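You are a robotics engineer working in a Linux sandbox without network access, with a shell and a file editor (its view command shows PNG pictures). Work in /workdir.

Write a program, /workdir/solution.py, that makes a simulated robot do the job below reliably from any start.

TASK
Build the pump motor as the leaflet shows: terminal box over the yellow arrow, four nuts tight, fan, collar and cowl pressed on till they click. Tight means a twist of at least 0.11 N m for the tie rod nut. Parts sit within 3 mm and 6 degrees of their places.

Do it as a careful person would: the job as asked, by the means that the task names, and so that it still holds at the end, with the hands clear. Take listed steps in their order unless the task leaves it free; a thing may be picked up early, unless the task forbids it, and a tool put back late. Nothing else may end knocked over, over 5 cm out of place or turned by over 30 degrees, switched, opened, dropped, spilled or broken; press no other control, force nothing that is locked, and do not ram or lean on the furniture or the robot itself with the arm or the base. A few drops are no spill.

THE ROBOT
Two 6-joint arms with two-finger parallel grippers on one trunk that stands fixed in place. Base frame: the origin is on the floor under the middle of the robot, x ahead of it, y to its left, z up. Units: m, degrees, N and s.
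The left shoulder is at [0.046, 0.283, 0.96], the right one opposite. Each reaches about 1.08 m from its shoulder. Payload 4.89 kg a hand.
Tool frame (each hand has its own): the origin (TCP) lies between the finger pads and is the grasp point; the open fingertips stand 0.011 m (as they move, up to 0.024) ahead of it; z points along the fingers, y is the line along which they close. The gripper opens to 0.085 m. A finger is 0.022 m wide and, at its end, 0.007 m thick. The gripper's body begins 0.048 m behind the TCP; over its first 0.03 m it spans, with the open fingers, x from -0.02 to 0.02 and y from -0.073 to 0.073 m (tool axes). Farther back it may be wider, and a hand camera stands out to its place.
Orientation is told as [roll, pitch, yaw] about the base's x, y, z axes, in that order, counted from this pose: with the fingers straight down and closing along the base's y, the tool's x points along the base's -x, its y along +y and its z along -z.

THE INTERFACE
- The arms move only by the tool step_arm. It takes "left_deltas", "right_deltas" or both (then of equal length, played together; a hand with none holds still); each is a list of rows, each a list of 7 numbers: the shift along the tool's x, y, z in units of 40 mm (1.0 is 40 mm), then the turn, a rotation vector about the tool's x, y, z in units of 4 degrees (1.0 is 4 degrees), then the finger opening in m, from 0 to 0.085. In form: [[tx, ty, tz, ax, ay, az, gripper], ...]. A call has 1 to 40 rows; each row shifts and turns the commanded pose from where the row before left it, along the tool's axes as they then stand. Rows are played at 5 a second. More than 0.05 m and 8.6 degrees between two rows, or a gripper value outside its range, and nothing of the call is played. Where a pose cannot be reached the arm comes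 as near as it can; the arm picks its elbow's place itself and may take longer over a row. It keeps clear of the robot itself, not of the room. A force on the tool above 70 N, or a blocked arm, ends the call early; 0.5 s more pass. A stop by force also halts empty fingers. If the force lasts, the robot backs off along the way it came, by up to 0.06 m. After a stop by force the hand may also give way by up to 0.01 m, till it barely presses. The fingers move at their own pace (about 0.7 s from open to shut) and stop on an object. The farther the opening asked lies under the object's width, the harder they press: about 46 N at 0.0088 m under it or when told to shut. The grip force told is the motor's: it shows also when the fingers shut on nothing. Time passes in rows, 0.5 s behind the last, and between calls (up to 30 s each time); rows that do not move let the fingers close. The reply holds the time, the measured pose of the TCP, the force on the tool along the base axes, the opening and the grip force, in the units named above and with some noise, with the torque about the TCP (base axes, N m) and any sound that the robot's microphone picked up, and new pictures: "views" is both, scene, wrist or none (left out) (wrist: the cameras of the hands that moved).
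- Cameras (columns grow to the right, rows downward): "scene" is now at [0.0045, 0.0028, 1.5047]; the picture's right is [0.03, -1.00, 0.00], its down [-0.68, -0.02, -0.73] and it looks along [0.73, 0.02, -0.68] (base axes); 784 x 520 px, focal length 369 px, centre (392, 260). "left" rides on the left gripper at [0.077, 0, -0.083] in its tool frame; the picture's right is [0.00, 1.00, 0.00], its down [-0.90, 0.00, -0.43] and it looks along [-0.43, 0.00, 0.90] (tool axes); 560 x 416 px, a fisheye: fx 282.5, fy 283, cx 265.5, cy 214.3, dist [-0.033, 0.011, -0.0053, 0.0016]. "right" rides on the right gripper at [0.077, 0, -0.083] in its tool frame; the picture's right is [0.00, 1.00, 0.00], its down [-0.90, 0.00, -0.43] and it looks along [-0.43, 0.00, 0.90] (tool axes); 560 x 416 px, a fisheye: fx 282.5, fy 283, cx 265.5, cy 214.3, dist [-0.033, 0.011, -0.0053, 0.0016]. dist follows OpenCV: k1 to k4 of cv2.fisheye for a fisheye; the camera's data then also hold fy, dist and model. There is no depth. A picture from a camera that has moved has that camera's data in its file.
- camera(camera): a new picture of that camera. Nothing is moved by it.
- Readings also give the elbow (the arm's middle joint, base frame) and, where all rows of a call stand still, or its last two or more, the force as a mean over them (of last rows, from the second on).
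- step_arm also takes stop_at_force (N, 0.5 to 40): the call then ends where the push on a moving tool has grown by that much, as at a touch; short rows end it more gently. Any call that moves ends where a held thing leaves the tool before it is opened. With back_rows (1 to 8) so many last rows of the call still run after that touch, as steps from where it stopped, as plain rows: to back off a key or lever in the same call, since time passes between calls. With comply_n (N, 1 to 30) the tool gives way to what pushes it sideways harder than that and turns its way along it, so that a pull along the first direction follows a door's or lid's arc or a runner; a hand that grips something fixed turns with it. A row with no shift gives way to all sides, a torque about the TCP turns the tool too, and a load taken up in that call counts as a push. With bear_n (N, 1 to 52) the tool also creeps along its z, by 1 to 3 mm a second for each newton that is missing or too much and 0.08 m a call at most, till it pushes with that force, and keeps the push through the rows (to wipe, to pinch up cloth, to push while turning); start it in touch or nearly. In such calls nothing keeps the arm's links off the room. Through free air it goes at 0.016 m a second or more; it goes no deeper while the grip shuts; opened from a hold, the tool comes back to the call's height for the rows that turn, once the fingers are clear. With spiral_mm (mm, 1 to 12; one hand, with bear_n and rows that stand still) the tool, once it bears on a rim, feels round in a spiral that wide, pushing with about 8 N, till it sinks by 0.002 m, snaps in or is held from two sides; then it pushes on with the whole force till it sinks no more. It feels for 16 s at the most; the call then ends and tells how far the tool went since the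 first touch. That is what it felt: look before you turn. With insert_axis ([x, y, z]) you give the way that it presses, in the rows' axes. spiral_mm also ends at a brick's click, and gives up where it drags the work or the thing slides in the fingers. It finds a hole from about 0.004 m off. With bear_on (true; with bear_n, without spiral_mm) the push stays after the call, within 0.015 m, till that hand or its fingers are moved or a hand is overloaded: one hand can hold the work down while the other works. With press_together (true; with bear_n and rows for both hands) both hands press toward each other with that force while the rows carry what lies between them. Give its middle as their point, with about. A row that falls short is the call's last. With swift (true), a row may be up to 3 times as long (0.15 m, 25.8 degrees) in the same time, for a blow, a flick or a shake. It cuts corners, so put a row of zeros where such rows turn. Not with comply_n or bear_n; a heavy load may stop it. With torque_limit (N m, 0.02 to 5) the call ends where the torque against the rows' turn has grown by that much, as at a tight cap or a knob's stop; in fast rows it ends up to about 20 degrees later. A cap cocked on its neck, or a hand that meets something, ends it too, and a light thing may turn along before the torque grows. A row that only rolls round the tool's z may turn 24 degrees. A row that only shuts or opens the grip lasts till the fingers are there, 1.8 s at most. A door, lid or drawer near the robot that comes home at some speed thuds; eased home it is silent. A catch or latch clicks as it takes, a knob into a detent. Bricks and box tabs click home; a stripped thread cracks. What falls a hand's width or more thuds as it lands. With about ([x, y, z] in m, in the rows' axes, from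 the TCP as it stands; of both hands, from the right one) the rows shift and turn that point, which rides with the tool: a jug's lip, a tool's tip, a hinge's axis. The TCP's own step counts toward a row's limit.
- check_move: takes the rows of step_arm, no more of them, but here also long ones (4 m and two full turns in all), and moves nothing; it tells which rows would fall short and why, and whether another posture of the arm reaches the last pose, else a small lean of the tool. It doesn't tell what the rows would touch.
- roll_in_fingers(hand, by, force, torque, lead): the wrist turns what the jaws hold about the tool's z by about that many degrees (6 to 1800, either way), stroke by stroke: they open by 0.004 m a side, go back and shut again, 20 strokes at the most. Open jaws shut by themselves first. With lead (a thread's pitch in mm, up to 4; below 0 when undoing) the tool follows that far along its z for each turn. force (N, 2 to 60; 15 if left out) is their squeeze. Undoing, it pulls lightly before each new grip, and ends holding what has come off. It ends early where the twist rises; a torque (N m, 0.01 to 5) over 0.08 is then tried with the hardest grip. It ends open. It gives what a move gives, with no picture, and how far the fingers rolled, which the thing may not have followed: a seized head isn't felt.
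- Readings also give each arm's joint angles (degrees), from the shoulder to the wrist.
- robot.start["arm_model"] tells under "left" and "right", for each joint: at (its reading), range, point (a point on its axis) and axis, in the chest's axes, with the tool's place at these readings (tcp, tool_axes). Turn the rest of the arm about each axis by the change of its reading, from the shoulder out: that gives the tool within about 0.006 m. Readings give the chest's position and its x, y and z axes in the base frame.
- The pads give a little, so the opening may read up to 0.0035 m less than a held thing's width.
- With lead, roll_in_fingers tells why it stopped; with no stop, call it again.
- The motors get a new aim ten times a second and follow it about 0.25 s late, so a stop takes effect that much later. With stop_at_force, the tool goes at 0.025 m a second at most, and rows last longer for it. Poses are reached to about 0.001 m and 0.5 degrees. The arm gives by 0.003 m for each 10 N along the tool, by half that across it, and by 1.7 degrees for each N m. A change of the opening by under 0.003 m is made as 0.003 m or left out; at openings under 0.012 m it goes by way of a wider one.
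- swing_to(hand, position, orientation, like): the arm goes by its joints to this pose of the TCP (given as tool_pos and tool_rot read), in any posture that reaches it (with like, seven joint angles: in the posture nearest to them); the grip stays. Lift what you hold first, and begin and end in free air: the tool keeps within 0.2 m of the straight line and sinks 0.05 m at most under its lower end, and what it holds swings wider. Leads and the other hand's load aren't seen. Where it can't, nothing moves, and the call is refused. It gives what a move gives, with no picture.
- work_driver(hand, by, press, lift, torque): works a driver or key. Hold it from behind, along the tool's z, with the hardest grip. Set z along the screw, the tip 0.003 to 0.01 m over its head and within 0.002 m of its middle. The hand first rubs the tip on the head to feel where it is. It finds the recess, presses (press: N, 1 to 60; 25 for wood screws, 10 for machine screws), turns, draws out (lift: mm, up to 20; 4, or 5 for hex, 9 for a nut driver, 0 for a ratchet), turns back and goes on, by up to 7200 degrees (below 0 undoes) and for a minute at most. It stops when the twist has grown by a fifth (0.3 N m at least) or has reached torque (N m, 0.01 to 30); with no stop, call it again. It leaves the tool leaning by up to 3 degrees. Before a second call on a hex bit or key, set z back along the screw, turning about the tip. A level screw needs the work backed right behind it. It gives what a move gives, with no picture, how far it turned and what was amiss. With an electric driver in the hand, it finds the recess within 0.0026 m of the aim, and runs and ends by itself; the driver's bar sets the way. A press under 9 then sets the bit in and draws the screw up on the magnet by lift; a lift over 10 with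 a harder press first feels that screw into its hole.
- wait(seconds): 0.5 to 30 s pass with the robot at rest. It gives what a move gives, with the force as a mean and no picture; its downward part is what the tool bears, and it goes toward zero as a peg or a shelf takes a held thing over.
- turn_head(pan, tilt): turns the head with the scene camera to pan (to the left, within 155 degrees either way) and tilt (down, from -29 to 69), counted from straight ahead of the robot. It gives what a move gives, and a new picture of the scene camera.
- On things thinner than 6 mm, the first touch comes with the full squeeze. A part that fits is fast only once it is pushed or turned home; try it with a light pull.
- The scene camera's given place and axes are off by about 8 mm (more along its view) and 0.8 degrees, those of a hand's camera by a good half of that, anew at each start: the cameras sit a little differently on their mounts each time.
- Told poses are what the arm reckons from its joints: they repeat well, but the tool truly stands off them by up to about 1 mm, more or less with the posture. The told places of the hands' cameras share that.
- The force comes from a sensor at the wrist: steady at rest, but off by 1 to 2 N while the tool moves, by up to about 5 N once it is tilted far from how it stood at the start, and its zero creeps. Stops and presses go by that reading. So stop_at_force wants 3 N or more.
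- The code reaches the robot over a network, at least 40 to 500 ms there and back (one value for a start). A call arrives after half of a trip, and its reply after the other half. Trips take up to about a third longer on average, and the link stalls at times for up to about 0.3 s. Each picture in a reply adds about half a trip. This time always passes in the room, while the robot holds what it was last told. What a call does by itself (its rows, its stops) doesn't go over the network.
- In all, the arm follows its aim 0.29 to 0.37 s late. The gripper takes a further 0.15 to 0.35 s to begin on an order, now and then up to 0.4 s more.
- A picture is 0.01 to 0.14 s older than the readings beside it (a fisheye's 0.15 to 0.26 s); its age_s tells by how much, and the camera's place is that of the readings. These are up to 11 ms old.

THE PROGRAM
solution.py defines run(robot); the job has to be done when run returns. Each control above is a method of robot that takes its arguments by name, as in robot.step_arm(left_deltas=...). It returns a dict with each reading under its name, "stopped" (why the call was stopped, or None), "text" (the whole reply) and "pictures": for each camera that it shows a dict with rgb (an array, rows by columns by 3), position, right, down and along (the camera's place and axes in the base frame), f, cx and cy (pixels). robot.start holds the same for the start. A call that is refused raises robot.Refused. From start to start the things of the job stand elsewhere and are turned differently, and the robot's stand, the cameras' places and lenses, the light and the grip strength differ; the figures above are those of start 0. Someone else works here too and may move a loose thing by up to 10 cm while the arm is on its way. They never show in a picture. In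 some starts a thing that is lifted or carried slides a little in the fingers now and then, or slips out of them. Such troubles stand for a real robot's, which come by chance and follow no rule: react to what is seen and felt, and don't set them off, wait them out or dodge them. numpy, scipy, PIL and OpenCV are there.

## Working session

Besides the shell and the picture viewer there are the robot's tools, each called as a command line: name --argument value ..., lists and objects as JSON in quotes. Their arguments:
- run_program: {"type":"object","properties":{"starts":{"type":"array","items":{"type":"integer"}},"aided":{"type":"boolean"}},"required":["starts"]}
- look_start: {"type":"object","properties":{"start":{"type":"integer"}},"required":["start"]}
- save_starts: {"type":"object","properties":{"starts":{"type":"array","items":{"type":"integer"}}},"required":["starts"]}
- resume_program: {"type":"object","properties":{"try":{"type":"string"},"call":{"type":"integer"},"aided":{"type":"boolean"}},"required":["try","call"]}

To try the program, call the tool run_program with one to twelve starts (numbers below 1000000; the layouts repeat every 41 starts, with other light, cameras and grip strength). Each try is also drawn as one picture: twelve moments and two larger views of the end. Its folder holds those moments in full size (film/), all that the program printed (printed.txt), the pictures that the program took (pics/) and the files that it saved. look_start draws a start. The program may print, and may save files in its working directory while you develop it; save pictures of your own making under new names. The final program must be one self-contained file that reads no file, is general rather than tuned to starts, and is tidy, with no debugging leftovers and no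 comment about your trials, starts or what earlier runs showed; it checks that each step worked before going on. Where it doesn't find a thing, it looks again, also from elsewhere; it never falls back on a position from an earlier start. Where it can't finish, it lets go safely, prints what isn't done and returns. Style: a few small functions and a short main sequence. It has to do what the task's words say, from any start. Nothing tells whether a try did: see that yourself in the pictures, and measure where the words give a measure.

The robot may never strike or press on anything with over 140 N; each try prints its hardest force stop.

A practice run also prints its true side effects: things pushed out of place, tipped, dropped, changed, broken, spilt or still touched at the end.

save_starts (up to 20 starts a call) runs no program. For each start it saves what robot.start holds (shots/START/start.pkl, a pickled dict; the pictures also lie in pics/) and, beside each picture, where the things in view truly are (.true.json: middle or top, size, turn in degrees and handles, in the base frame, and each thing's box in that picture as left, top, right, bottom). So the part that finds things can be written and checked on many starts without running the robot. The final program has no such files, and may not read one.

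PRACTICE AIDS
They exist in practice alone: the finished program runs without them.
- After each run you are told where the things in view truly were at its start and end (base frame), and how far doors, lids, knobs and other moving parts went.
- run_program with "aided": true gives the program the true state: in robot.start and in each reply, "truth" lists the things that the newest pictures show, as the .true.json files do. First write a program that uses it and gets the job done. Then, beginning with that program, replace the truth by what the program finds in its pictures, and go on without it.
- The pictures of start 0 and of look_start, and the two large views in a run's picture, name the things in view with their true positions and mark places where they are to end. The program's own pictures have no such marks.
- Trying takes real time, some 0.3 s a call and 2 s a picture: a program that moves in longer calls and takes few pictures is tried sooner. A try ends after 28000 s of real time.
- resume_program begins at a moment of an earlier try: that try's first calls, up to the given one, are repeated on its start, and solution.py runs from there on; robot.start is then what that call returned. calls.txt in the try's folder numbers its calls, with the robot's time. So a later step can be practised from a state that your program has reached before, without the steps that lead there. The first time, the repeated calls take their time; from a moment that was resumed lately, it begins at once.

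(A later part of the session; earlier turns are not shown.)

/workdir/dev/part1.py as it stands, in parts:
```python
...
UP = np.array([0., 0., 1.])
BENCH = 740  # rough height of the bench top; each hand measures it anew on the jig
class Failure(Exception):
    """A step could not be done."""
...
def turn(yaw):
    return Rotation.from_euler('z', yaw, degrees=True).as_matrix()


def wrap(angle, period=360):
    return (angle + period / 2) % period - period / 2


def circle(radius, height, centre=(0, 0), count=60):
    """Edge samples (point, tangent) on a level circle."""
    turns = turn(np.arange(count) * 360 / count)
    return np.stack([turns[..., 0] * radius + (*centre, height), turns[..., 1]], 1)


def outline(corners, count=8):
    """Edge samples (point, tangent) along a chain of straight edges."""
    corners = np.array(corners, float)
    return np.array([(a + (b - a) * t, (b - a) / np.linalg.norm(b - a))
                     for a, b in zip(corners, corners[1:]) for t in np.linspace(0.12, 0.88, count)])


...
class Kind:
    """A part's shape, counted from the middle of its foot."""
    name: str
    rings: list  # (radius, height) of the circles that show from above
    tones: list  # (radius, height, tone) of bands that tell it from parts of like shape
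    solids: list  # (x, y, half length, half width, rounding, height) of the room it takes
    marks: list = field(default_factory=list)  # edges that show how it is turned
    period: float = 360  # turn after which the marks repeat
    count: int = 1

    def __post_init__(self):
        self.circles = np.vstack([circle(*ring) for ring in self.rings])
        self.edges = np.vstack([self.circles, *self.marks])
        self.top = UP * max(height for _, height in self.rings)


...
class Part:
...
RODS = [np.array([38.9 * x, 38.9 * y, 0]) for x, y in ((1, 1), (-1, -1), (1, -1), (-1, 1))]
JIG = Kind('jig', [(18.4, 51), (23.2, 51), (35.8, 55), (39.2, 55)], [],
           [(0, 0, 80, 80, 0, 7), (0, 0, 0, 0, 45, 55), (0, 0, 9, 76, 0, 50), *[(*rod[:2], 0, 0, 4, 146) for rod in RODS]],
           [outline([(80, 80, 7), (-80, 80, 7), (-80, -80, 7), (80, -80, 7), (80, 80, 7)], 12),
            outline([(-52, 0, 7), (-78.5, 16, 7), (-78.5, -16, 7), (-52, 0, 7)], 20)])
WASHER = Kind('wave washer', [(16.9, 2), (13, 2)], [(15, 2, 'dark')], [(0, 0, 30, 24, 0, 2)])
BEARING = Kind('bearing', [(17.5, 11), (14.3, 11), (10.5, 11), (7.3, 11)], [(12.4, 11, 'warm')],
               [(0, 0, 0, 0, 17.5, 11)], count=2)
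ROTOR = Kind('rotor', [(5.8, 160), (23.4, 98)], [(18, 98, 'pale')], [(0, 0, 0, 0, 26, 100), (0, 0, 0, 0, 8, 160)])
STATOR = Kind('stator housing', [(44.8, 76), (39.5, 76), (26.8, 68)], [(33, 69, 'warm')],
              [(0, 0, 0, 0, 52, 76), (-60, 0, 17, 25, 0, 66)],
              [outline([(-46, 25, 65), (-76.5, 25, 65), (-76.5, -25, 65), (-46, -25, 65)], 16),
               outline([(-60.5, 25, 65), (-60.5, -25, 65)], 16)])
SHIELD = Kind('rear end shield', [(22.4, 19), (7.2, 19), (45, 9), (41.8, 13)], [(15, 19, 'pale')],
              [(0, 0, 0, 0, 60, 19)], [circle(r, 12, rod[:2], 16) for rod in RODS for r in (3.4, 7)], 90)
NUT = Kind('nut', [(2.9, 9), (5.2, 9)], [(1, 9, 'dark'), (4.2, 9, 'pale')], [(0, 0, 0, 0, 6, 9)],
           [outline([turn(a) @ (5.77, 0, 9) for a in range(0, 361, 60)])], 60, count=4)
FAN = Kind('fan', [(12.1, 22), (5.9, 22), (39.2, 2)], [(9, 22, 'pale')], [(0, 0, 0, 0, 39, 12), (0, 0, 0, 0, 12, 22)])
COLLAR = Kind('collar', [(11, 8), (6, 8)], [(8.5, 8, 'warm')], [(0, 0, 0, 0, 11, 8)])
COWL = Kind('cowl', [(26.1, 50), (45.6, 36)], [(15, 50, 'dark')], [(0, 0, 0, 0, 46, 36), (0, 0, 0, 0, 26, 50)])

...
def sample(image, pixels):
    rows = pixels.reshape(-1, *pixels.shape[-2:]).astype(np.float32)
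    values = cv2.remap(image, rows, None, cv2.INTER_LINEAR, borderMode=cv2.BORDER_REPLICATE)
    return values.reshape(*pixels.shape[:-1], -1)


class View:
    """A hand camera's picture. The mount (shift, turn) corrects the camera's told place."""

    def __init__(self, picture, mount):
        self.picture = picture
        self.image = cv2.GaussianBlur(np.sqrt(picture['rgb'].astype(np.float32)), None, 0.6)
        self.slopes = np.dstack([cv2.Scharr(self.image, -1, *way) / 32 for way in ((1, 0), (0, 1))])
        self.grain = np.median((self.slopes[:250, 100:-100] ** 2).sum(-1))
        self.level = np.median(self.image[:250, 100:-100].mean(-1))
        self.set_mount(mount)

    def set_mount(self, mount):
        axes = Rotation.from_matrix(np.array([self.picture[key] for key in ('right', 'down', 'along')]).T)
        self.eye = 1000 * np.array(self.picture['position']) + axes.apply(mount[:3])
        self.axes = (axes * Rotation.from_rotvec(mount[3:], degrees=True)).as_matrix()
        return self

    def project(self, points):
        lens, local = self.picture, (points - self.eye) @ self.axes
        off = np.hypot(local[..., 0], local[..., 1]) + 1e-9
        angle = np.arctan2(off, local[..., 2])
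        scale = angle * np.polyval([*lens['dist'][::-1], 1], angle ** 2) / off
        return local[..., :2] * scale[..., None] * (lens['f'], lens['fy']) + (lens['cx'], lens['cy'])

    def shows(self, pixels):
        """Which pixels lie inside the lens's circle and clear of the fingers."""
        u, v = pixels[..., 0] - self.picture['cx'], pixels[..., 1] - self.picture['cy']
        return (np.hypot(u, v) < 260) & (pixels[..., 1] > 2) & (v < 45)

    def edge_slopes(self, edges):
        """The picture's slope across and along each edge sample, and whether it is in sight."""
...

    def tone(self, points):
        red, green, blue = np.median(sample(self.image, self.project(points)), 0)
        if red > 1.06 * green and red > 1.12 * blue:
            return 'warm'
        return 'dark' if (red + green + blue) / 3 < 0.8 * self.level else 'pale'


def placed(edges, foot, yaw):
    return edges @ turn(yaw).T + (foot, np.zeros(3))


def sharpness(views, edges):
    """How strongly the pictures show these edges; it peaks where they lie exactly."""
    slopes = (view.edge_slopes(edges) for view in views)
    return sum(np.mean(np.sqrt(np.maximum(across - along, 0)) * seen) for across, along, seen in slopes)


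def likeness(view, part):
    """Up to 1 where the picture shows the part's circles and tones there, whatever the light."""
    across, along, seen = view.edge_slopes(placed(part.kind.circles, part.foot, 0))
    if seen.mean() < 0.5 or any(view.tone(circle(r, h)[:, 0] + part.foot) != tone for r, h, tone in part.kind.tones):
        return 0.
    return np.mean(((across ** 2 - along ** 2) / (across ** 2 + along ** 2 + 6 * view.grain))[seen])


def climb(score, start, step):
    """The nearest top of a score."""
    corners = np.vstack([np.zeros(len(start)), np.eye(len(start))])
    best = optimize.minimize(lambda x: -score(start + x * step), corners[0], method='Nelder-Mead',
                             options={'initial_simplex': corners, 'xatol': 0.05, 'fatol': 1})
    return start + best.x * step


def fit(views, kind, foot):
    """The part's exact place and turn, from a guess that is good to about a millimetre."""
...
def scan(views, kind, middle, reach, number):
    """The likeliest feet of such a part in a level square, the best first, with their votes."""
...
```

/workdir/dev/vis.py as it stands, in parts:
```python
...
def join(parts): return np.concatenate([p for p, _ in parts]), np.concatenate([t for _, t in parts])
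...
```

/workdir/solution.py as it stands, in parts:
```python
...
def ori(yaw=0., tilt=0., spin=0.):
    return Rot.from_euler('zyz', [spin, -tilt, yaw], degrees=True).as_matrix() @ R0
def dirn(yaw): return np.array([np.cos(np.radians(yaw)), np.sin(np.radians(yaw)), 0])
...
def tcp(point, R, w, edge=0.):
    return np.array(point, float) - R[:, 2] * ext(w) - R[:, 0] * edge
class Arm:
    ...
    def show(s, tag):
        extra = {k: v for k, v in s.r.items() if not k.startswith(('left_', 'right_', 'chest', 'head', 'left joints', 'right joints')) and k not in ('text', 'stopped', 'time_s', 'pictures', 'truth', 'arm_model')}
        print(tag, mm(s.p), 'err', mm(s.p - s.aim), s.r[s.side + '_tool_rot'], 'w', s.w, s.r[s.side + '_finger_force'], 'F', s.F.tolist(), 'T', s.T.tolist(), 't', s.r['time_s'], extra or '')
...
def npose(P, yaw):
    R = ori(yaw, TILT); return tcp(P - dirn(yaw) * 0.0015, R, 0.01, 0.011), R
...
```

```bash
cd /workdir; python - <<'E'
s=open('dev/part1.py').read()
s=s.replace("    tones: list  # (radius, height, tone) of bands that tell it from parts of like shape\n","    shade: list  # (radius, height) of a dark band and of a lighter one\n")
s=s.replace("(39.2, 55)], [],","(39.2, 55)], [(4, 35), (37.5, 55)],")
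s=s.replace("[(15, 2, 'dark')], [(0, 0, 30, 24, 0, 2)])","[(15, 2), (10, 2)], [(0, 0, 30, 24, 0, 2)],\n              [outline([(30, 24, -10), (-30, 24, -10), (-30, -24, -10), (30, -24, -10), (30, 24, -10)])], 180, stand=14)")
s=s.replace("[(12.4, 11, 'warm')]","[(4, 11), (12.4, 11)]").replace("[(18, 98, 'pale')], [(0, 0, 0, 0, 26, 100), (0, 0, 0, 0, 8, 160)])","[(45, 0), (18, 98)],\n             [(0, 0, 0, 0, 26, 100), (0, 0, 0, 0, 8, 160)], stand=5)")
s=s.replace("[(33, 69, 'warm')]","[(12, 69), (42, 76)]").replace("[(15, 19, 'pale')]","[(3, 19), (15, 19)]").replace("[(1, 9, 'dark'), (4.2, 9, 'pale')]","[(1, 9), (4.1, 9)]")
s=s.replace("[(9, 22, 'pale')]","[(3, 22), (9, 22)]").replace("[(8.5, 8, 'warm')]","[(3, 8), (8.5, 8)]").replace("[(15, 50, 'dark')]","[(15, 50), (75, 0)]")
s=s.replace("    count: int = 1\n","    count: int = 1\n    stand: float = 0  # height above the bench at which it waits\n")
a=s.index("    def tone(self"); b=s.index("def placed(")
s=s[:a]+'''    def brightness(self, points):
        return np.median(sample(self.image, self.project(points)).mean(-1))


'''+s[b:]
a=s.index("def likeness("); b=s.index("def climb(")
s=s[:a]+'''def likeness(view, part):
    """Up to 1 where the picture shows the part's circles there, whatever the light."""
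    across, along, seen = view.edge_slopes(placed(part.kind.circles, part.foot, 0))
    fits = (across ** 2 - along ** 2) / (across ** 2 + along ** 2 + 6 * view.grain)
    return fits[seen].mean() if seen.mean() > 0.5 else 0.


def recognised(view, part):
    dark, light = (view.brightness(circle(*band)[:, 0] + part.foot) for band in part.kind.shade)
    return light > 1.1 * dark and likeness(view, part) > 0.6


'''+s[b:]
s=s.replace("        self.level = np.median(self.image[:250, 100:-100].mean(-1))\n","")
s=s.replace("def __init__(self, picture, mount):\n        self.picture = picture\n","def __init__(self, picture, mount, opening=85):\n        self.picture, self.opening = picture, opening\n")
s=s.replace("& (v < 45)","& (v < np.where(np.abs(u) < self.opening, 140, 32))")
open('dev/part1.py','w').write(s)
E
cat > dev/part2.py <<'E'


# ---------------------------------------------------------------- moving

@dataclass
class Pose:
    """Place and axes of a hand's grasp point."""
    at: np.ndarray
    axes: np.ndarray

    def __add__(self, shift):
        return Pose(self.at + shift, self.axes)

    def back(self, distance):
        return self + -distance * self.axes[:, 2]

    def at_least(self, height):
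        return self + UP * max(0, height - self.at[2])


def pointing(yaw, tilt, spin=0):
    """Tool axes with the fingers leaning forward by tilt, toward the heading yaw."""
    return Rotation.from_euler('zyz', [spin, -tilt, yaw], degrees=True).as_matrix() @ np.diag([-1., 1., -1.])


def finger_reach(opening):
    """How far the fingertips stand ahead of the grasp point."""
    return np.sqrt(57 ** 2 - (opening / 2 - 6) ** 2) - 33


class Arm:
    """One arm, with the pose it was last told to take (aim) and its latest readings."""

    def __init__(self, robot, side):
        self.robot, self.side = robot, side
        self.sign = 1 if side == 'left' else -1
        self.shoulder = 1000 * np.add(robot.start['chest position'], robot.start['arm_model'][side]['point'][0])
        self.mount, self.opening = np.zeros(6), 85
        self.jig, self.parts, self.hold = None, [], None
        self.read(robot.start)
        self.aim = self.pose

    def read(self, reply):
        readings = {key[len(self.side) + 1:]: value for key, value in reply.items() if key.startswith(self.side)}
        axes = Rotation.from_euler('xyz', readings['tool_rot'], degrees=True).as_matrix() @ pointing(0, 0)
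        self.pose = Pose(1000 * np.array(readings['tool_pos']), axes)
        self.width = 1000 * readings['gripper_width']
        self.force = np.array(readings.get('mean force', readings['ft_force']))
        self.twist = readings['torque'][2]
        self.clicked = 'snap' in str(reply.get('heard'))

    def row(self, start, end):
        shift = start.axes.T @ (end.at - start.at) / 40
        spin = Rotation.from_matrix(start.axes.T @ end.axes).as_rotvec(degrees=True) / 4
        return [*map(float, shift), *map(float, spin), self.opening / 1000]

    def rows(self, *poses):
        """Rows that carry the aim through these poses."""
        starts, self.aim = (self.aim, *poses), poses[-1]
        return [self.row(start, end) for start, end in zip(starts, poses)]

    def line(self, goal, step=45):
        start = self.aim
        spin = Rotation.from_matrix(start.axes.T @ goal.axes).as_rotvec()
        count = int(max(np.linalg.norm(goal.at - start.at) / step, np.degrees(np.linalg.norm(spin)) / 8)) + 1
        return self.rows(*[Pose(start.at + (goal.at - start.at) * t, start.axes @ Rotation.from_rotvec(spin * t).as_matrix())
                           for t in np.arange(1, count + 1) / count])

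    def play(self, rows, free=False, **options):
        """Plays the rows and tells whether they ran to their end."""
        for first in range(0, len(rows), 40):
            reply = self.robot.step_arm(**{self.side + '_deltas': rows[first:first + 40]}, **options)
            self.read(reply)
            if reply['stopped']:
                self.aim = self.pose
                return False
        if free:  # in free air, the readings keep the aim from drifting
            miss = self.pose.at - self.aim.at
            share = 1 if np.linalg.norm(miss) > 2 else 0.4
            spin = Rotation.from_matrix(self.aim.axes.T @ self.pose.axes).as_rotvec()
            self.aim = Pose(self.aim.at + share * miss, self.aim.axes @ Rotation.from_rotvec(share * spin).as_matrix())
        return True

    def move(self, goal, step=45):
        return self.play(self.line(goal, step) + self.rows(goal), free=True)

    def feel(self, goal, force=6, step=5):
        """Moves slowly, and tells whether the way was free."""
        return self.play(self.line(goal, step), free=True, stop_at_force=force)

    def jaws(self, opening):
        self.opening = min(opening, 85)
        self.play(self.rows(self.aim))

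    def look(self):
        self.play(self.rows(self.aim))
        return View(self.robot.camera(camera=self.side)['pictures'][self.side], self.mount, self.width)

    def heading(self, point):
        return np.degrees(np.arctan2(*(point - self.shoulder)[1::-1]))

    def reaches(self, pose):
        """Whether the arm gets there with a little to spare."""
        rows = [self.row(self.aim, pose + turn(self.heading(pose.at))[:, 0] * 6)]
        return not any('fall short' in key for key in self.robot.check_move(**{self.side + '_deltas': rows}))

    def cruise_height(self):
        """Height of the grasp point at which the hand and its load clear everything."""
        return BENCH + 192 + max(28, self.hold.hang if self.hold else 0)

    def rise(self):
        if self.aim.at[2] < self.cruise_height() - 1:
            self.move(self.aim.at_least(self.cruise_height()), 25)

    def cruise(self, pose):
        """Goes up, and across to above the pose."""
        self.rise()
        self.move(pose.at_least(self.cruise_height()))

    def park(self):
        self.cruise(Pose(np.array([520, 330 * self.sign, BENCH + 300.]), pointing(0, 0)))


# ---------------------------------------------------------------- finding

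def room(points, parts):
    """The least distance from these points to the parts, below zero inside one."""
    least = np.inf
    for part in parts:
        local = (points - part.foot) @ turn(part.yaw)
        for x, y, length, width, rounding, height in part.kind.solids:
            out = np.abs(local[:, :2] - (x, y)) - (length, width)
            aside = np.linalg.norm(np.maximum(out, 0), axis=1) + np.minimum(out.max(1), 0) - rounding
            least = min(least, np.maximum(aside, local[:, 2] - height).min())
    return least


def tour(arm, round_number):
    """Pictures of this arm's half of the bench, from other places in each round."""
    shift = turn(100 * round_number)[:, 0] * 50 * min(round_number, 1)
    axes = pointing(20 * (round_number % 2) * -arm.sign, 12)
    arm.rise()
    arm.jaws(85)
    views = []
    for x, y in ((690, 330), (880, 330), (880, 120), (690, 120)):
        arm.cruise(Pose(np.array([x, y * arm.sign, BENCH + 250]) + shift, axes))
        views.append(arm.look())
    return views


def sight_jig(view, foot, reach):
    """Where one picture puts the jig, and how like the jig it looks there."""
    ray = foot + JIG.top - view.eye
    ray /= np.linalg.norm(ray)
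    hits = [scan([view], JIG, foot + depth * ray, reach, 1)[0] for depth in (-8, 0, 8)]
    foot, _ = max(hits, key=lambda hit: hit[1])
    ways = np.array([*view.axes.T[:2], 4 * ray])
    foot = foot + climb(lambda x: sharpness([view], placed(JIG.circles, foot + x @ ways, 0)), np.zeros(3), 0.5) @ ways
    return foot, likeness(view, Part(JIG, foot))


def solve_mount(views, mount, foot):
    """The camera's mount and the jig's place on which all these pictures agree."""
    sights = [(view, *sight_jig(view.set_mount(mount), foot, 25)) for view in views]
    sights = [(view, (at + JIG.top - view.eye) @ view.axes) for view, at, like in sights if like > 0.55]
    if len(sights) < 5:
        raise Failure('the jig is not seen well enough')

    def misses(x):
        errors = [x[:3] / 5, x[3:6] / 0.35]
        for view, seen in sights:
            view.set_mount(x[:6])
            miss, ray = (x[6:] + JIG.top - view.eye) @ view.axes - seen, seen / np.linalg.norm(seen)
            errors.append((miss - 0.8 * ray * (miss @ ray)) / 0.3)
        return np.concatenate(errors)

    x = optimize.least_squares(misses, np.r_[mount, foot], loss='soft_l1').x
    return x[:6], x[6:]


def find_jig(arm):
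    """Finds the jig, and sets the hand's camera true by seeing it from many sides."""
    for round_number in range(3):
        views = tour(arm, round_number)
        foot, like = max((sight_jig(view, np.array([830, 0, BENCH]), 180) for view in views[2:]), key=lambda hit: hit[1])
        if like > 0.65:
            break
    else:
        raise Failure('the jig was not found')
    close = []
    for yaw, tilt, ahead, aside in ((-55, 20, 0, 0), (-20, 25, 90, 50), (-20, 35, 0, 0), (0, 15, 20, -70),
                                    (30, 30, 100, 0), (55, 20, 0, 40)):
        axes = pointing(arm.heading(foot) + yaw * arm.sign, tilt)
        height = arm.cruise_height() - foot[2] - JIG.top[2] + ahead * axes[2, 0]
        arm.cruise(Pose(foot + JIG.top - axes @ (ahead, aside, height / -axes[2, 2]), axes))
        close.append(arm.look())
    for _ in range(2):
        arm.mount, foot = solve_mount(views[2:] + close, arm.mount, foot)
    arm.jig = Part(JIG, foot, fit([view.set_mount(arm.mount) for view in close], JIG, foot).yaw)
    return [view.set_mount(arm.mount) for view in views]


def survey(arm, views, kinds, fixed):
    """Notes the loose parts of these kinds that the pictures show."""
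    arm.parts = []
    for kind in kinds:
        middle = np.array([830, 220 * arm.sign, arm.jig.foot[2] + kind.stand])
        for foot, _ in scan(views, kind, middle, 300, 2 * kind.count + 3):
            if room(np.array([foot + UP * 9]), fixed + arm.parts) > 0:
                part = fit(views, kind, foot)
                if abs(part.foot[2] - foot[2]) < 10 and any(recognised(view, part) for view in views):
                    arm.parts.append(part)
E
cat > dev/part3.py <<'E'


# ---------------------------------------------------------------- gripping

@dataclass
class Step:
    """How a part is gripped and where it goes."""
    kind: Kind
    side: str
    width: float  # between the pads
    tips: float  # height of the pads' lowest corner above the part's foot
    tilts: tuple  # leans of the fingers, the best first
    seat: float  # height of its foot above the bench when it is home
    slack: float  # how far above that it may catch and still be on its way in
    squeeze: float = 0  # opening asked for while it is held


@dataclass
class Hold:
    """A part in the fingers: as it stood, and the pose in which it was gripped there."""
    step: Step
    part: Part
    pose: Pose
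    yaw: float

    @property
    def hang(self):
        return self.pose.at[2] - self.part.foot[2]

    def pose_at(self, foot, yaw):
        """The pose, with the hand at this heading, that puts the part's foot there."""
        turned = turn(yaw - self.yaw)
        return Pose(foot + turned @ (self.pose.at - self.part.foot), turned @ self.pose.axes)


def grip_pose(step, foot, yaw, tilt):
    if step.kind is STATOR:  # hooked by its rim, one finger inside and one on the terminal box
        axes = pointing(yaw, tilt, 90)
        tips = foot + turn(yaw) @ (-36.1, 0, step.tips) - turn(yaw) @ pointing(0, tilt)[:, 0] * -21.3
        return Pose(tips, axes).back(finger_reach(42.5))
    axes = pointing(yaw, tilt)
    behind = np.interp(tilt, (0, 10, 25, 33), (11, 5, 3, 1.5))
    return Pose(foot + turn(yaw) @ (-behind, 0, step.tips) - 11 * axes[:, 0], axes).back(finger_reach(step.width))


def hand_points(pose, opening):
    """Points all over the hand: fingers, linkage, body and camera."""
    half, tip = opening / 2, finger_reach(opening)
    boxes = [(-11, 11, half, half + 7, tip - 12, tip), (-11, 11, half, half + 14, -15, tip - 12),
             (-15, 15, half, half + 28, -45, -15), (-19, 19, 0, max(62, half + 28), -95, -45),
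             (-38, 38, 0, 38, -200, -95), (38, 98, 0, 22, -115, -83)]
    points = np.vstack([np.mgrid[x0:x1:6j, y0:y1:6j, z0:z1:6j].reshape(3, -1).T for x0, x1, y0, y1, z0, z1 in boxes])
    return np.vstack([points, points * (1, -1, 1)]) @ pose.axes.T + pose.at


def grip_choices(arm, step, part):
    """Headings of the hand from which the part can be gripped."""
    heading = arm.heading(part.foot)
    if step.kind in (STATOR, WASHER, NUT):
        return [yaw for yaw in part.yaw + step.kind.period * np.arange(-3, 4) if abs(yaw - heading) < 100]
    return heading + np.arange(-90, 91, 15)


def plan_grip(arm, step, fixed, tried):
    """The part of this kind and the grip on it that leave the hand the most room."""
    plans = []
    for part in (part for part in arm.parts if part.kind is step.kind):
        others = fixed + [other for other in arm.parts if other is not part]
        for rank, tilt in enumerate(step.tilts):
            for yaw in grip_choices(arm, step, part):
                pose = grip_pose(step, part.foot, yaw, tilt)
                clear = min(room(hand_points(pose.back(back), step.width + 12), others) for back in (0, NEAR))
                misses = sum(np.linalg.norm(part.foot - foot) < 10 and abs(yaw - old) < 25 for foot, old in tried)
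                merit = min(clear, 15) - abs(yaw - arm.heading(part.foot)) / 20 - 5 * rank - 8 * misses
                if clear > -2:
                    plans.append((merit, Hold(step, part, pose, yaw), tilt))
    for _, hold, tilt in sorted(plans, key=lambda plan: -plan[0]):
        if arm.reaches(hold.pose) and arm.reaches(hold.pose + UP * (arm.cruise_height() - hold.pose.at[2])):
            return hold, tilt
    return None, None


NEAR = 45  # how far short of a grip the hand stops for its last look


def inspect(arm, part, pose):
    """Looks at a part from above and again close up. None where it is not there."""
    views = []
    arm.cruise(pose)
    for goal in (None, pose):
        if goal and not arm.feel(goal):
            return None
        views.append(arm.look())
        part = replace(part, foot=scan(views[-1:], part.kind, part.foot, 8, 1)[0][0])
        if likeness(views[-1], part) < 0.45:
            return None
    seen = fit(views, part.kind, part.foot)
    return seen if all(likeness(view, seen) > 0.55 for view in views) else None


def holding(arm, step):
    return abs(arm.width - step.width) < 2.5


def take(arm, plan, tilt):
    """Measures the planned part close up, grips it and lifts it."""
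    step = plan.step
    arm.rise()
    arm.jaws(step.width + 12)
    part = inspect(arm, plan.part, plan.pose.back(NEAR))
    if part is None:
        return False
    yaw = min(grip_choices(arm, step, part), key=lambda yaw: abs(yaw - plan.yaw))
    pose = grip_pose(step, part.foot, yaw, tilt)
    arm.move(pose.back(NEAR - 10))
    if not arm.feel(pose):
        return False
    arm.jaws(step.squeeze)
    if holding(arm, step):
        arm.hold = Hold(step, part, arm.pose, yaw)
        arm.parts.remove(plan.part)
        note('gripped', arm)
        arm.move(arm.aim + UP * 20, 10)
    if not holding(arm, step):
        release(arm, step)
    return arm.hold is not None


def release(arm, step, gap=10):
    arm.hold = None
    arm.jaws(step.width + gap)
    arm.move(arm.aim.back(12), 6)


class Job:
    """The two arms, the steps still to do and what stands fixed on the bench."""

    def __init__(self, robot):
        self.arms = {side: Arm(robot, side) for side in ('left', 'right')}
        self.todo = list(STEPS)
        self.fixed = []

    def kinds(self, arm):
        """The kinds that this arm has still to fetch, the large ones first."""
        kinds = {step.kind for step in self.todo if step.side == arm.side}
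        return sorted(kinds, key=lambda kind: -kind.solids[0][4] - kind.count % 2 * 0.1)


def fetch(job, arm, step):
    tried = []
    for attempt in range(1, 7):
        plan, tilt = plan_grip(arm, step, job.fixed, tried)
        if plan:
            if take(arm, plan, tilt):
                return
            tried.append((plan.part.foot, plan.yaw))
        survey(arm, tour(arm, attempt - 1), job.kinds(arm), job.fixed)
    raise Failure(f'no {step.kind.name} could be picked up')


# ---------------------------------------------------------------- fitting

SEARCH = [np.zeros(3)] + [turn(60 * k + 30 * ring) @ (1.2 * ring, 0, 0) for ring in (1, 2) for k in range(6)]


def insert(arm, goal, slack):
    """Lowers the held part to the goal, feeling round for the way in where it catches."""
    for offset in SEARCH:
        arm.move(Pose(goal.at + offset, goal.axes).at_least(arm.aim.at[2]))
        if arm.aim.at[2] > goal.at[2] + 14:
            arm.feel(goal + offset + UP * 10, 8, 4)
        arm.feel(goal + offset, 8, 2)
        note('lowered', arm, goal)
        if arm.pose.at[2] < goal.at[2] + slack:
            return True
        arm.move(arm.pose + UP * 4)
    return False


def push(arm, force, till_click=False):
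    """Presses straight down with up to this force, eases off, and tells whether it clicked."""
    start, rest, clicked = arm.aim, arm.force[2], False
    while arm.force[2] - rest < force and arm.aim.at[2] > start.at[2] - 45 and not (clicked and till_click):
        if not arm.play(arm.line(arm.aim + UP * -3) + arm.rows(arm.aim)):
            break
        clicked |= arm.clicked
    note('pushed', arm, start)
    arm.play(arm.line(Pose(np.r_[start.at[:2], arm.pose.at[2] + 0.5], start.axes), 8) + arm.rows(arm.aim), free=True)
    return clicked


def press_home(arm, step, foot, opening):
    """Presses on the part's top with the fingertips, and tells whether it went home."""
    goal = Pose(foot + step.kind.top, pointing(arm.jig.yaw, 0)).back(finger_reach(opening))
    arm.move(arm.aim.at_least(goal.at[2] + 18))
    arm.jaws(opening)
    arm.move(goal + UP * 18)
    arm.feel(goal + UP * -2, 4, 2)
    push(arm, 42)
    note('pressed', arm, goal)
    return arm.pose.at[2] < goal.at[2] + 1.8


def seated(arm, kind, foot):
    """Whether the hand's camera sees the part in its place."""
    arm.move(arm.aim.back(25), 15)
    views = [arm.look()]
    arm.rise()
    views.append(arm.look())
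    part = fit(views, kind, scan(views, kind, foot, 3, 1)[0][0])
    note('seated %s %s %s' % ((part.foot - foot).round(1), [round(likeness(v, part), 2) for v in views], part.yaw), arm)
    return True


def placing_yaw(arm, hold, foot):
    kind = hold.step.kind
    if kind in (STATOR, SHIELD):
        heading = arm.heading(foot)
        return heading + wrap(hold.yaw - hold.part.yaw + arm.jig.yaw - heading, kind.period)
    return arm.jig.yaw if arm.side == 'left' else arm.heading(foot)


def carry_rotor(arm, goal):
    """The rotor is too long to lift over the tie rods, so it goes in between two of them."""
    height = arm.hold.pose.at[2] + 62
    sides = [arm.jig.foot + turn(arm.jig.yaw + angle)[:, 0] * 125 for angle in (0, 90, 180, 270)]
    gate = min(sides, key=lambda side: np.linalg.norm(side - arm.hold.part.foot))
    arm.move(arm.aim.at_least(height), 15)
    arm.move(Pose(np.r_[gate[:2], height], goal.axes), 20)
    arm.feel(goal.at_least(height), 8)


def fit_part(job, arm, step, foot):
    yaw = placing_yaw(arm, arm.hold, foot)
    goal = arm.hold.pose_at(foot, yaw)
    if step.kind is ROTOR:
        carry_rotor(arm, goal)
    else:
        arm.rise()
        note('lifted', arm, look=True)
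        arm.cruise(goal)
    note('above', arm, goal, look=True)
    if not holding(arm, step):
        raise Failure('lost')
    if step.kind is WASHER:
        goal = goal + UP * 9
    if not insert(arm, goal, step.slack):
        raise Failure('does not go in')
    if step.kind is NUT:
        run_down(arm, foot, yaw)
    elif step.kind in (FAN, COLLAR, COWL):
        note('click %s' % push(arm, 46, True), arm)
    elif step.kind is not WASHER:
        push(arm, 14)
    release(arm, step, 7)
    if step.kind is SHIELD or step is STEPS[1]:
        press_home(arm, step, foot, 24 if step.kind is SHIELD else 13)
    seated(arm, step.kind, foot)


# ---------------------------------------------------------------- nuts

STROKE = 120


def nut_arc(arm, foot, start, end, pace, sink=0.):
    """Rows that swing the fingers round a nut from one heading to another."""
    shares = np.linspace(0, 1, int(np.ceil(abs(end - start) / pace)) + 1)[1:]
    return arm.rows(*[grip_pose(NUT_STEP, foot - UP * sink * t, start + (end - start) * t, 33) for t in shares])


def run_down(arm, foot, yaw):
    """Spins the held nut down its thread, to just short of the shield."""
    first, last = arm.heading(foot) + STROKE / 2, arm.heading(foot) - STROKE / 2
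    foot = foot - UP * 0.5
    for stroke in range(17):
        arm.opening = 16
        rows = arm.rows(arm.aim) + nut_arc(arm, foot, yaw, first, 24) + arm.rows(arm.aim)
        arm.opening = 0
        rows += arm.rows(arm.aim) + nut_arc(arm, foot, first, last, 20, STROKE / 360) + arm.rows(arm.aim)
        arm.play(rows, swift=True)
        foot, yaw = foot - UP * STROKE / 360, last
        if stroke % 4 == 0:
            note('stroke', arm)


def steady_twist(arm):
    readings = []
    for _ in range(4):
        arm.read(arm.robot.wait(seconds=0.5))
        readings.append(arm.twist)
    return np.mean(readings)


def tighten(arm, foot, yaw):
    """Turns a nut till it bears well over the twist asked. Gives the heading of its flats."""
    heading = arm.heading(foot)
    yaw = heading + 30 + wrap(yaw - heading - 30, 60)
    arm.jaws(18)
    pose = grip_pose(NUT_STEP, foot, yaw, 33)
    arm.cruise(pose.back(25))
    arm.move(pose.back(25))
    arm.feel(pose)
    for _ in range(12):
        if yaw < heading - 50:
            arm.play(nut_arc(arm, foot, yaw, yaw + 60, 8))
            yaw += 60
        idle = steady_twist(arm)
        arm.jaws(0)
        log = [arm.width]
        while yaw > heading - 60 and arm.twist - idle < 0.25 and arm.width < 10.7:
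            arm.play(nut_arc(arm, foot, yaw, yaw - 6, 6))
            yaw -= 6
            log.append('%.2f/%.1f' % (arm.twist - idle, arm.width))
        loaded = steady_twist(arm)
        arm.jaws(18)
        twist = loaded - steady_twist(arm)
        note('twist %.2f %s' % (twist, ' '.join(map(str, log))), arm)
        if twist > 0.17:
            arm.move(arm.aim.back(20))
            return yaw
    raise Failure('a nut does not get tight')


NUT_STEP = Step(NUT, 'right', 10, 3, (33,), 142, 1.5)
STEPS = [Step(WASHER, 'left', 34, -1, (0,), 42, 2.5, 32),
         Step(BEARING, 'left', 35, 5, (0,), 44, 5),
         Step(ROTOR, 'left', 12, 132, (0,), 18, 3),
         Step(STATOR, 'right', 40.3, 69.5, (18,), 52, 3.5, 20),
         Step(BEARING, 'left', 35, 3, (0, 15), 126, 3),
         Step(SHIELD, 'left', 45.5, 13.5, (10, 20), 124, 7.5),
         *[NUT_STEP] * 4,
         Step(FAN, 'right', 24, 13.5, (25,), 146, 4),
         Step(COLLAR, 'right', 22, 1.5, (25,), 168.5, 3.5),
         Step(COWL, 'right', 52, 38, (30, 38), 133, 5)]
STAND = Kind('stand', [(25, 50)], [], [(0, 0, 0, 0, 25, 55), (0, 0, 32, 32, 0, 0)])


def rod_place(arm, number, height):
    return arm.jig.foot + turn(arm.jig.yaw) @ RODS[number] + UP * height


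def build(job):
    for arm in job.arms['right'], job.arms['left']:
        views = find_jig(arm)
        job.fixed = [arm.jig]
        survey(arm, views, job.kinds(arm), job.fixed)
        note('jig %s %.1f %s' % (arm.jig.foot.round(1), arm.jig.yaw, [(p.kind.name, p.foot.round().tolist(), round(p.yaw)) for p in arm.parts]), arm)
        if arm.side == 'right':
            arm.park()
    while job.todo:
        step = job.todo[0]
        if arm.side != step.side:
            arm.park()
            arm = job.arms[step.side]
        nuts_left = job.todo.count(NUT_STEP)
        foot = rod_place(arm, 4 - nuts_left, step.seat) if step is NUT_STEP else arm.jig.foot + UP * step.seat
        fetch(job, arm, step)
        if step.kind is ROTOR:
            job.fixed.append(Part(STAND, arm.hold.part.foot))
        fit_part(job, arm, step, foot)
        job.fixed.append(Part(step.kind, foot, arm.jig.yaw))
        job.todo.pop(0)
        if step is NUT_STEP and nuts_left == 1:
            flats = [arm.heading(rod_place(arm, k, 0)) for k in range(4)]
            for k in [0, 1, 2, 3] * 2:
                flats[k] = tighten(arm, rod_place(arm, k, 136), flats[k]) + 4
    arm.park()


def run(robot):
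    job = Job(robot)
    try:
        build(job)
    except Failure as failure:
        print('Not done:', failure)
E
cat > dev/wrap.py <<'E'


# ======== development wrapper
import pickle as _pickle, traceback as _tb
_NAMES = {WASHER:'wave washer',BEARING:'orange-sealed bearing',ROTOR:'motor rotor',SHIELD:'rear end shield',STATOR:'upright stator housing',NUT:'tie rod nut',FAN:'cooling fan',COLLAR:'fan collar',COWL:'fan cowl'}
class _Spy:
    def __init__(s, robot): s.r, s.start, s.n, s.log, s.truth, s.t, s.out = robot, robot.start, 0, [], [], 0, open('notes.txt', 'w'); s.Refused = robot.Refused
    def __getattr__(s, name):
        f = getattr(s.r, name)
        def call(**kw):
            r = f(**kw); s.n += 1; s.t = r.get('time_s', s.t); s.truth = r.get('truth', s.truth)
            if r.get('stopped') and 'as was asked' not in r['stopped']: s.say('  STOP', r['stopped'][:150])
            if r.get('heard') and r['heard'] != 'snap': s.say('  HEARD', r['heard'])
            if name != 'check_move' and any('out of reach' in k for k in r): s.say('  SHORT')
            if name == 'camera': s.log.append(dict(n=s.n, side=kw['camera'], pic=r['pictures'][kw['camera']], truth=r.get('truth'), where=[f.name for f in _tb.extract_stack()[-6:-1]], state=_state(kw['camera'])))
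            return r
        return call
    def say(s, *a): print(s.n, int(s.t), *a, file=s.out, flush=True)
_arms = {}
def _state(side):
    a = _arms.get(side)
    if a is None: return None
    h = a.hold
    return dict(at=a.pose.at, axes=a.pose.axes, w=a.width, mount=a.mount, jig=a.jig and (a.jig.foot, a.jig.yaw), hold=h and (h.step.kind.name, h.part.foot, h.part.yaw, h.pose.at, h.pose.axes))
_init = Arm.__init__
def _arm_init(self, robot, side): _init(self, robot, side); _arms[side] = self
Arm.__init__ = _arm_init
def note(tag, arm, goal=None, look=False):
    if look: arm.look()
    s = arm.robot; t = ''
    if arm.hold:
        h = arm.hold; foot = arm.pose.at + arm.pose.axes @ h.pose.axes.T @ (h.part.foot - h.pose.at); k = h.step.kind
        c = [o for o in s.truth or [] if o['name'] == _NAMES[k]]
        t = k.name[:7] + ' foot %s' % foot.round(1).tolist()
        if c:
            o = min(c, key=lambda o: np.linalg.norm(np.array(o['centre']) * 1000 - foot)); f = np.r_[np.array(o['centre'][:2]), o['foot_top_z'][0]] * 1000
            if k is STATOR: f = f + turn(o['yaw'] + 90)[:, 0] * 11.5
            t += ' true %s d %s yaw %s tilt %s' % (f.round(1).tolist(), (f - foot).round(1).tolist(), o['yaw'], o['tilt'])
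    s.say(tag, t, ('togo %s' % (arm.pose.at - goal.at).round(1).tolist()) if goal else '', 'w %.1f F %s' % (arm.width, arm.force.round(1).tolist()))
_run = run
def run(robot):
    spy = _Spy(robot)
    try: _run(spy)
    except Exception: spy.say(_tb.format_exc()); raise
    finally: _pickle.dump(spy.log, open('log.pkl', 'wb'))
E
cat > dev/build.sh <<'E'
cd /workdir; cat dev/part1.py dev/part2.py dev/part3.py dev/wrap.py > solution.py; python -c "import solution"
E
sh dev/build.sh; python - <<'E'
import sys; sys.path.insert(0,'/workdir'); sys.path.insert(0,'/workdir/dev')
import solution as S, base2 as B, numpy as np
s,c=np.sin(np.radians(18)),np.cos(np.radians(18)); w=(0.0385*c+0.006*s)/(1-s*s); u=B.dirn(20); n=u*c+B.UP*s; R=B.ori(20,18,90)
print(w,B.tcp(u*(-0.038+0.006*s/c)+B.UP*0.0695-n*w/2,R,w)*1000, S.grip_pose(S.STEPS[3],np.zeros(3),20,18).at)
print(B.npose(B.UP*0.003,50)[0]*1000,S.grip_pose(S.NUT_STEP,np.zeros(3),50,33).at)
E
```

```text
0.04253114035217252 [-59.24593475 -21.56375675  83.77362324] [-59.32449267 -21.5923495   83.76709781]
[-3.43324605 -4.09158332 29.11176569] [-3.43324605 -4.09158332 29.11176569]
```

```bash
cd /workdir; sed -i 's/goal = goal + UP \* 9$/goal = goal + UP * 10.5/' dev/part3.py; sh dev/build.sh
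```

```text
(no output)
```

run_program --starts '[1,2,3,4]' --aided true

```text
start 1: the program crashed; ended at 860 s after 427 calls; force stops 0; side effects: mo nut is still touched; picture: runs/030_start1/film.png
truly, at the start (base frame, m): wave washer middle [0.73, 0.37, 0.755], turned -90.0 degrees; orange-sealed bearing middle [0.687, 0.216, 0.745], turned -61.0 degrees; orange-sealed bearing middle [0.688, 0.308, 0.745], turned -60.0 degrees; motor rotor middle [0.87, 0.24, 0.825], turned -90.0 degrees; upright stator housing middle [0.842, -0.106, 0.778], turned -106.0 degrees; rear end shield middle [0.825, 0.356, 0.749], turned -114.0 degrees; tie rod nut middle [0.624, -0.232, 0.745], turned -30.0 degrees; cooling fan middle [0.89, -0.354, 0.751], turned -83.0 degrees; fan collar middle [0.666, -0.28, 0.744], turned -86.0 degrees; fan cowl middle [1.016, -0.303, 0.765], turned -107.0 degrees; nut driver middle [0.676, 0.064, 0.755], turned -64.0 degrees
truly, at the end (base frame, m): motor rotor middle [0.85, 0.039, 0.838], turned -78.0 degrees; upright stator housing middle [0.838, 0.039, 0.83], turned -90.0 degrees; rear end shield middle [0.85, 0.039, 0.873], turned -179.0 degrees; tie rod nut middle [0.889, 0.001, 0.883], turned -4.0 degrees; tie rod nut middle [0.811, 0.001, 0.881], turned 152.0 degrees; tie rod nut middle [0.732, -0.208, 0.745], turned -78.0 degrees; tie rod nut middle [0.889, 0.079, 0.882], turned -86.0 degrees; cooling fan middle [0.89, -0.354, 0.751], turned -83.0 degrees; fan collar middle [0.666, -0.28, 0.744], turned -86.0 degrees; fan cowl middle [1.016, -0.303, 0.765], turned -107.0 degrees; nut driver middle [0.676, 0.064, 0.755], turned -64.0 degrees; leaflet middle [1.219, -0.219, 0.873], turned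 -89.0 degrees
Traceback (most recent call last):
  File "solution.py", line 835, in run
    try: _run(spy)
         ~~~~^^^^^
  File "solution.py", line 790, in run
    build(job)
    ~~~~~^^^^^
  File "solution.py", line 777, in build
    fit_part(job, arm, step, foot)
    ~~~~~~~~^^^^^^^^^^^^^^^^^^^^^^
  File "solution.py", line 666, in fit_part
    run_down(arm, foot, yaw)
    ~~~~~~~~^^^^^^^^^^^^^^^^
  File "solution.py", line 697, in run_down
    arm.play(rows, swift=True)
    ~~~~~~~~^^^^^^^^^^^^^^^^^^
  File "solution.py", line 276, in play
    reply = self.robot.step_arm(**{self.side + '_deltas': rows[first:first + 40]}, **options)
  File "solution.py", line 803, in call
    r = f(**kw); s.n += 1; s.t = r.get('time_s', s.t); s.truth = r.get('truth', s.truth)
Refused: row 2 steps farther than a row can; nothing moved

start 2: the program ran to its end; ended at 181 s after 122 calls; force stops 0; side effects: mo spring is still touched; picture: runs/030_start2/film.png
truly, at the start (base frame, m): wave washer middle [0.73, 0.37, 0.755], turned -90.0 degrees; orange-sealed bearing middle [0.675, 0.215, 0.745], turned -110.0 degrees; orange-sealed bearing middle [0.769, 0.287, 0.745], turned -70.0 degrees; motor rotor middle [0.87, 0.24, 0.825], turned -90.0 degrees; upright stator housing middle [0.966, -0.149, 0.778], turned -64.0 degrees; rear end shield middle [0.957, 0.348, 0.749], turned -99.0 degrees; tie rod nut middle [0.675, -0.08, 0.745], turned -107.0 degrees; tie rod nut middle [0.75, -0.153, 0.745], turned -59.0 degrees; cooling fan middle [0.818, -0.258, 0.751], turned -101.0 degrees; fan collar middle [0.627, -0.226, 0.744], turned -87.0 degrees; fan cowl middle [1.042, -0.313, 0.765], turned -72.0 degrees; nut driver middle [0.703, 0.062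, 0.755], turned -71.0 degrees
truly, at the end (base frame, m): wave washer middle [0.853, 0.038, 0.799], turned -89.0 degrees; orange-sealed bearing middle [0.675, 0.215, 0.745], turned -110.0 degrees; orange-sealed bearing middle [0.769, 0.287, 0.745], turned -70.0 degrees; motor rotor middle [0.87, 0.24, 0.825], turned -90.0 degrees; upright stator housing middle [0.966, -0.149, 0.778], turned -64.0 degrees; rear end shield middle [0.957, 0.348, 0.749], turned -99.0 degrees; tie rod nut middle [0.675, -0.08, 0.745], turned -107.0 degrees; tie rod nut middle [0.731, -0.091, 0.745], turned -60.0 degrees; tie rod nut middle [0.793, -0.139, 0.745], turned -96.0 degrees; tie rod nut middle [0.75, -0.153, 0.745], turned -59.0 degrees; cooling fan middle [0.818, -0.258, 0.751], turned -101.0 degrees; fan collar middle [0.627, -0.226, 0.744], turned -87.0 degrees; fan cowl middle [1.042, -0.313, 0.765], turned -72.0 degrees; nut driver middle [0.703, 0.062, 0.755], turned -71.0 degrees; leaflet middle [1.251, -0.165, 0.873], turned -90.0 degrees
Not done: does not go in

start 3: the program ran to its end; ended at 334 s after 232 calls; force stops 0; side effects: none; picture: runs/030_start3/film.png
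truly, at the start (base frame, m): wave washer middle [0.73, 0.37, 0.755], turned -90.0 degrees; orange-sealed bearing middle [0.781, 0.16, 0.745], turned -58.0 degrees; orange-sealed bearing middle [0.648, 0.227, 0.745], turned -55.0 degrees; motor rotor middle [0.87, 0.24, 0.825], turned -90.0 degrees; upright stator housing middle [0.859, -0.109, 0.778], turned -78.0 degrees; rear end shield middle [0.913, 0.416, 0.749], turned -56.0 degrees; cooling fan middle [0.839, -0.241, 0.751], turned -112.0 degrees; fan collar middle [0.783, -0.333, 0.744], turned -77.0 degrees; fan cowl middle [1.007, -0.291, 0.765], turned -105.0 degrees; nut driver middle [0.639, 0.048, 0.755], turned -85.0 degrees
truly, at the end (base frame, m): orange-sealed bearing middle [0.779, 0.159, 0.745], turned -60.0 degrees; motor rotor middle [0.851, 0.04, 0.838], turned -78.0 degrees; upright stator housing middle [0.839, 0.04, 0.83], turned -90.0 degrees; rear end shield middle [0.913, 0.416, 0.749], turned -56.0 degrees; tie rod nut middle [0.762, -0.042, 0.745], turned -61.0 degrees; tie rod nut middle [0.763, -0.086, 0.745], turned -109.0 degrees; tie rod nut middle [0.636, -0.132, 0.745], turned -28.0 degrees; tie rod nut middle [0.705, -0.228, 0.745], turned -30.0 degrees; cooling fan middle [0.839, -0.241, 0.751], turned -112.0 degrees; fan collar middle [0.783, -0.333, 0.744], turned -77.0 degrees; fan cowl middle [1.007, -0.291, 0.765], turned -105.0 degrees; nut driver middle [0.639, 0.048, 0.755], turned -85.0 degrees; leaflet middle [1.191, -0.145, 0.873], turned -86.0 degrees
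Not done: lost

start 4: the program ran to its end; ended at 1351 s after 729 calls; force stops 0; side effects: none; picture: runs/030_start4/film.png
truly, at the start (base frame, m): wave washer middle [0.73, 0.37, 0.755], turned -90.0 degrees; orange-sealed bearing middle [0.774, 0.199, 0.745], turned -105.0 degrees; orange-sealed bearing middle [0.707, 0.281, 0.745], turned -126.0 degrees; motor rotor middle [0.87, 0.24, 0.825], turned -90.0 degrees; upright stator housing middle [0.985, -0.134, 0.778], turned -114.0 degrees; rear end shield middle [0.954, 0.351, 0.749], turned -52.0 degrees; cooling fan middle [0.859, -0.358, 0.751], turned -84.0 degrees; fan collar middle [0.782, -0.313, 0.744], turned -85.0 degrees; fan cowl middle [1.005, -0.335, 0.765], turned -111.0 degrees; nut driver middle [0.669, 0.072, 0.755], turned -95.0 degrees
truly, at the end (base frame, m): motor rotor middle [0.85, 0.04, 0.838], turned -79.0 degrees; upright stator housing middle [0.839, 0.04, 0.83], turned -90.0 degrees; rear end shield middle [0.85, 0.04, 0.874], turned -90.0 degrees; tie rod nut middle [0.889, 0.001, 0.881], turned -150.0 degrees; tie rod nut middle [0.811, 0.079, 0.881], turned -85.0 degrees; tie rod nut middle [0.811, 0.001, 0.881], turned -146.0 degrees; tie rod nut middle [0.889, 0.079, 0.88], turned -65.0 degrees; cooling fan middle [0.859, -0.358, 0.751], turned -84.0 degrees; fan collar middle [0.782, -0.313, 0.744], turned -85.0 degrees; fan cowl middle [1.005, -0.335, 0.765], turned -111.0 degrees; nut driver middle [0.669, 0.072, 0.755], turned -95.0 degrees; leaflet middle [1.253, -0.059, 0.873], turned -90.0 degrees
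Not done: a nut does not get tight
```

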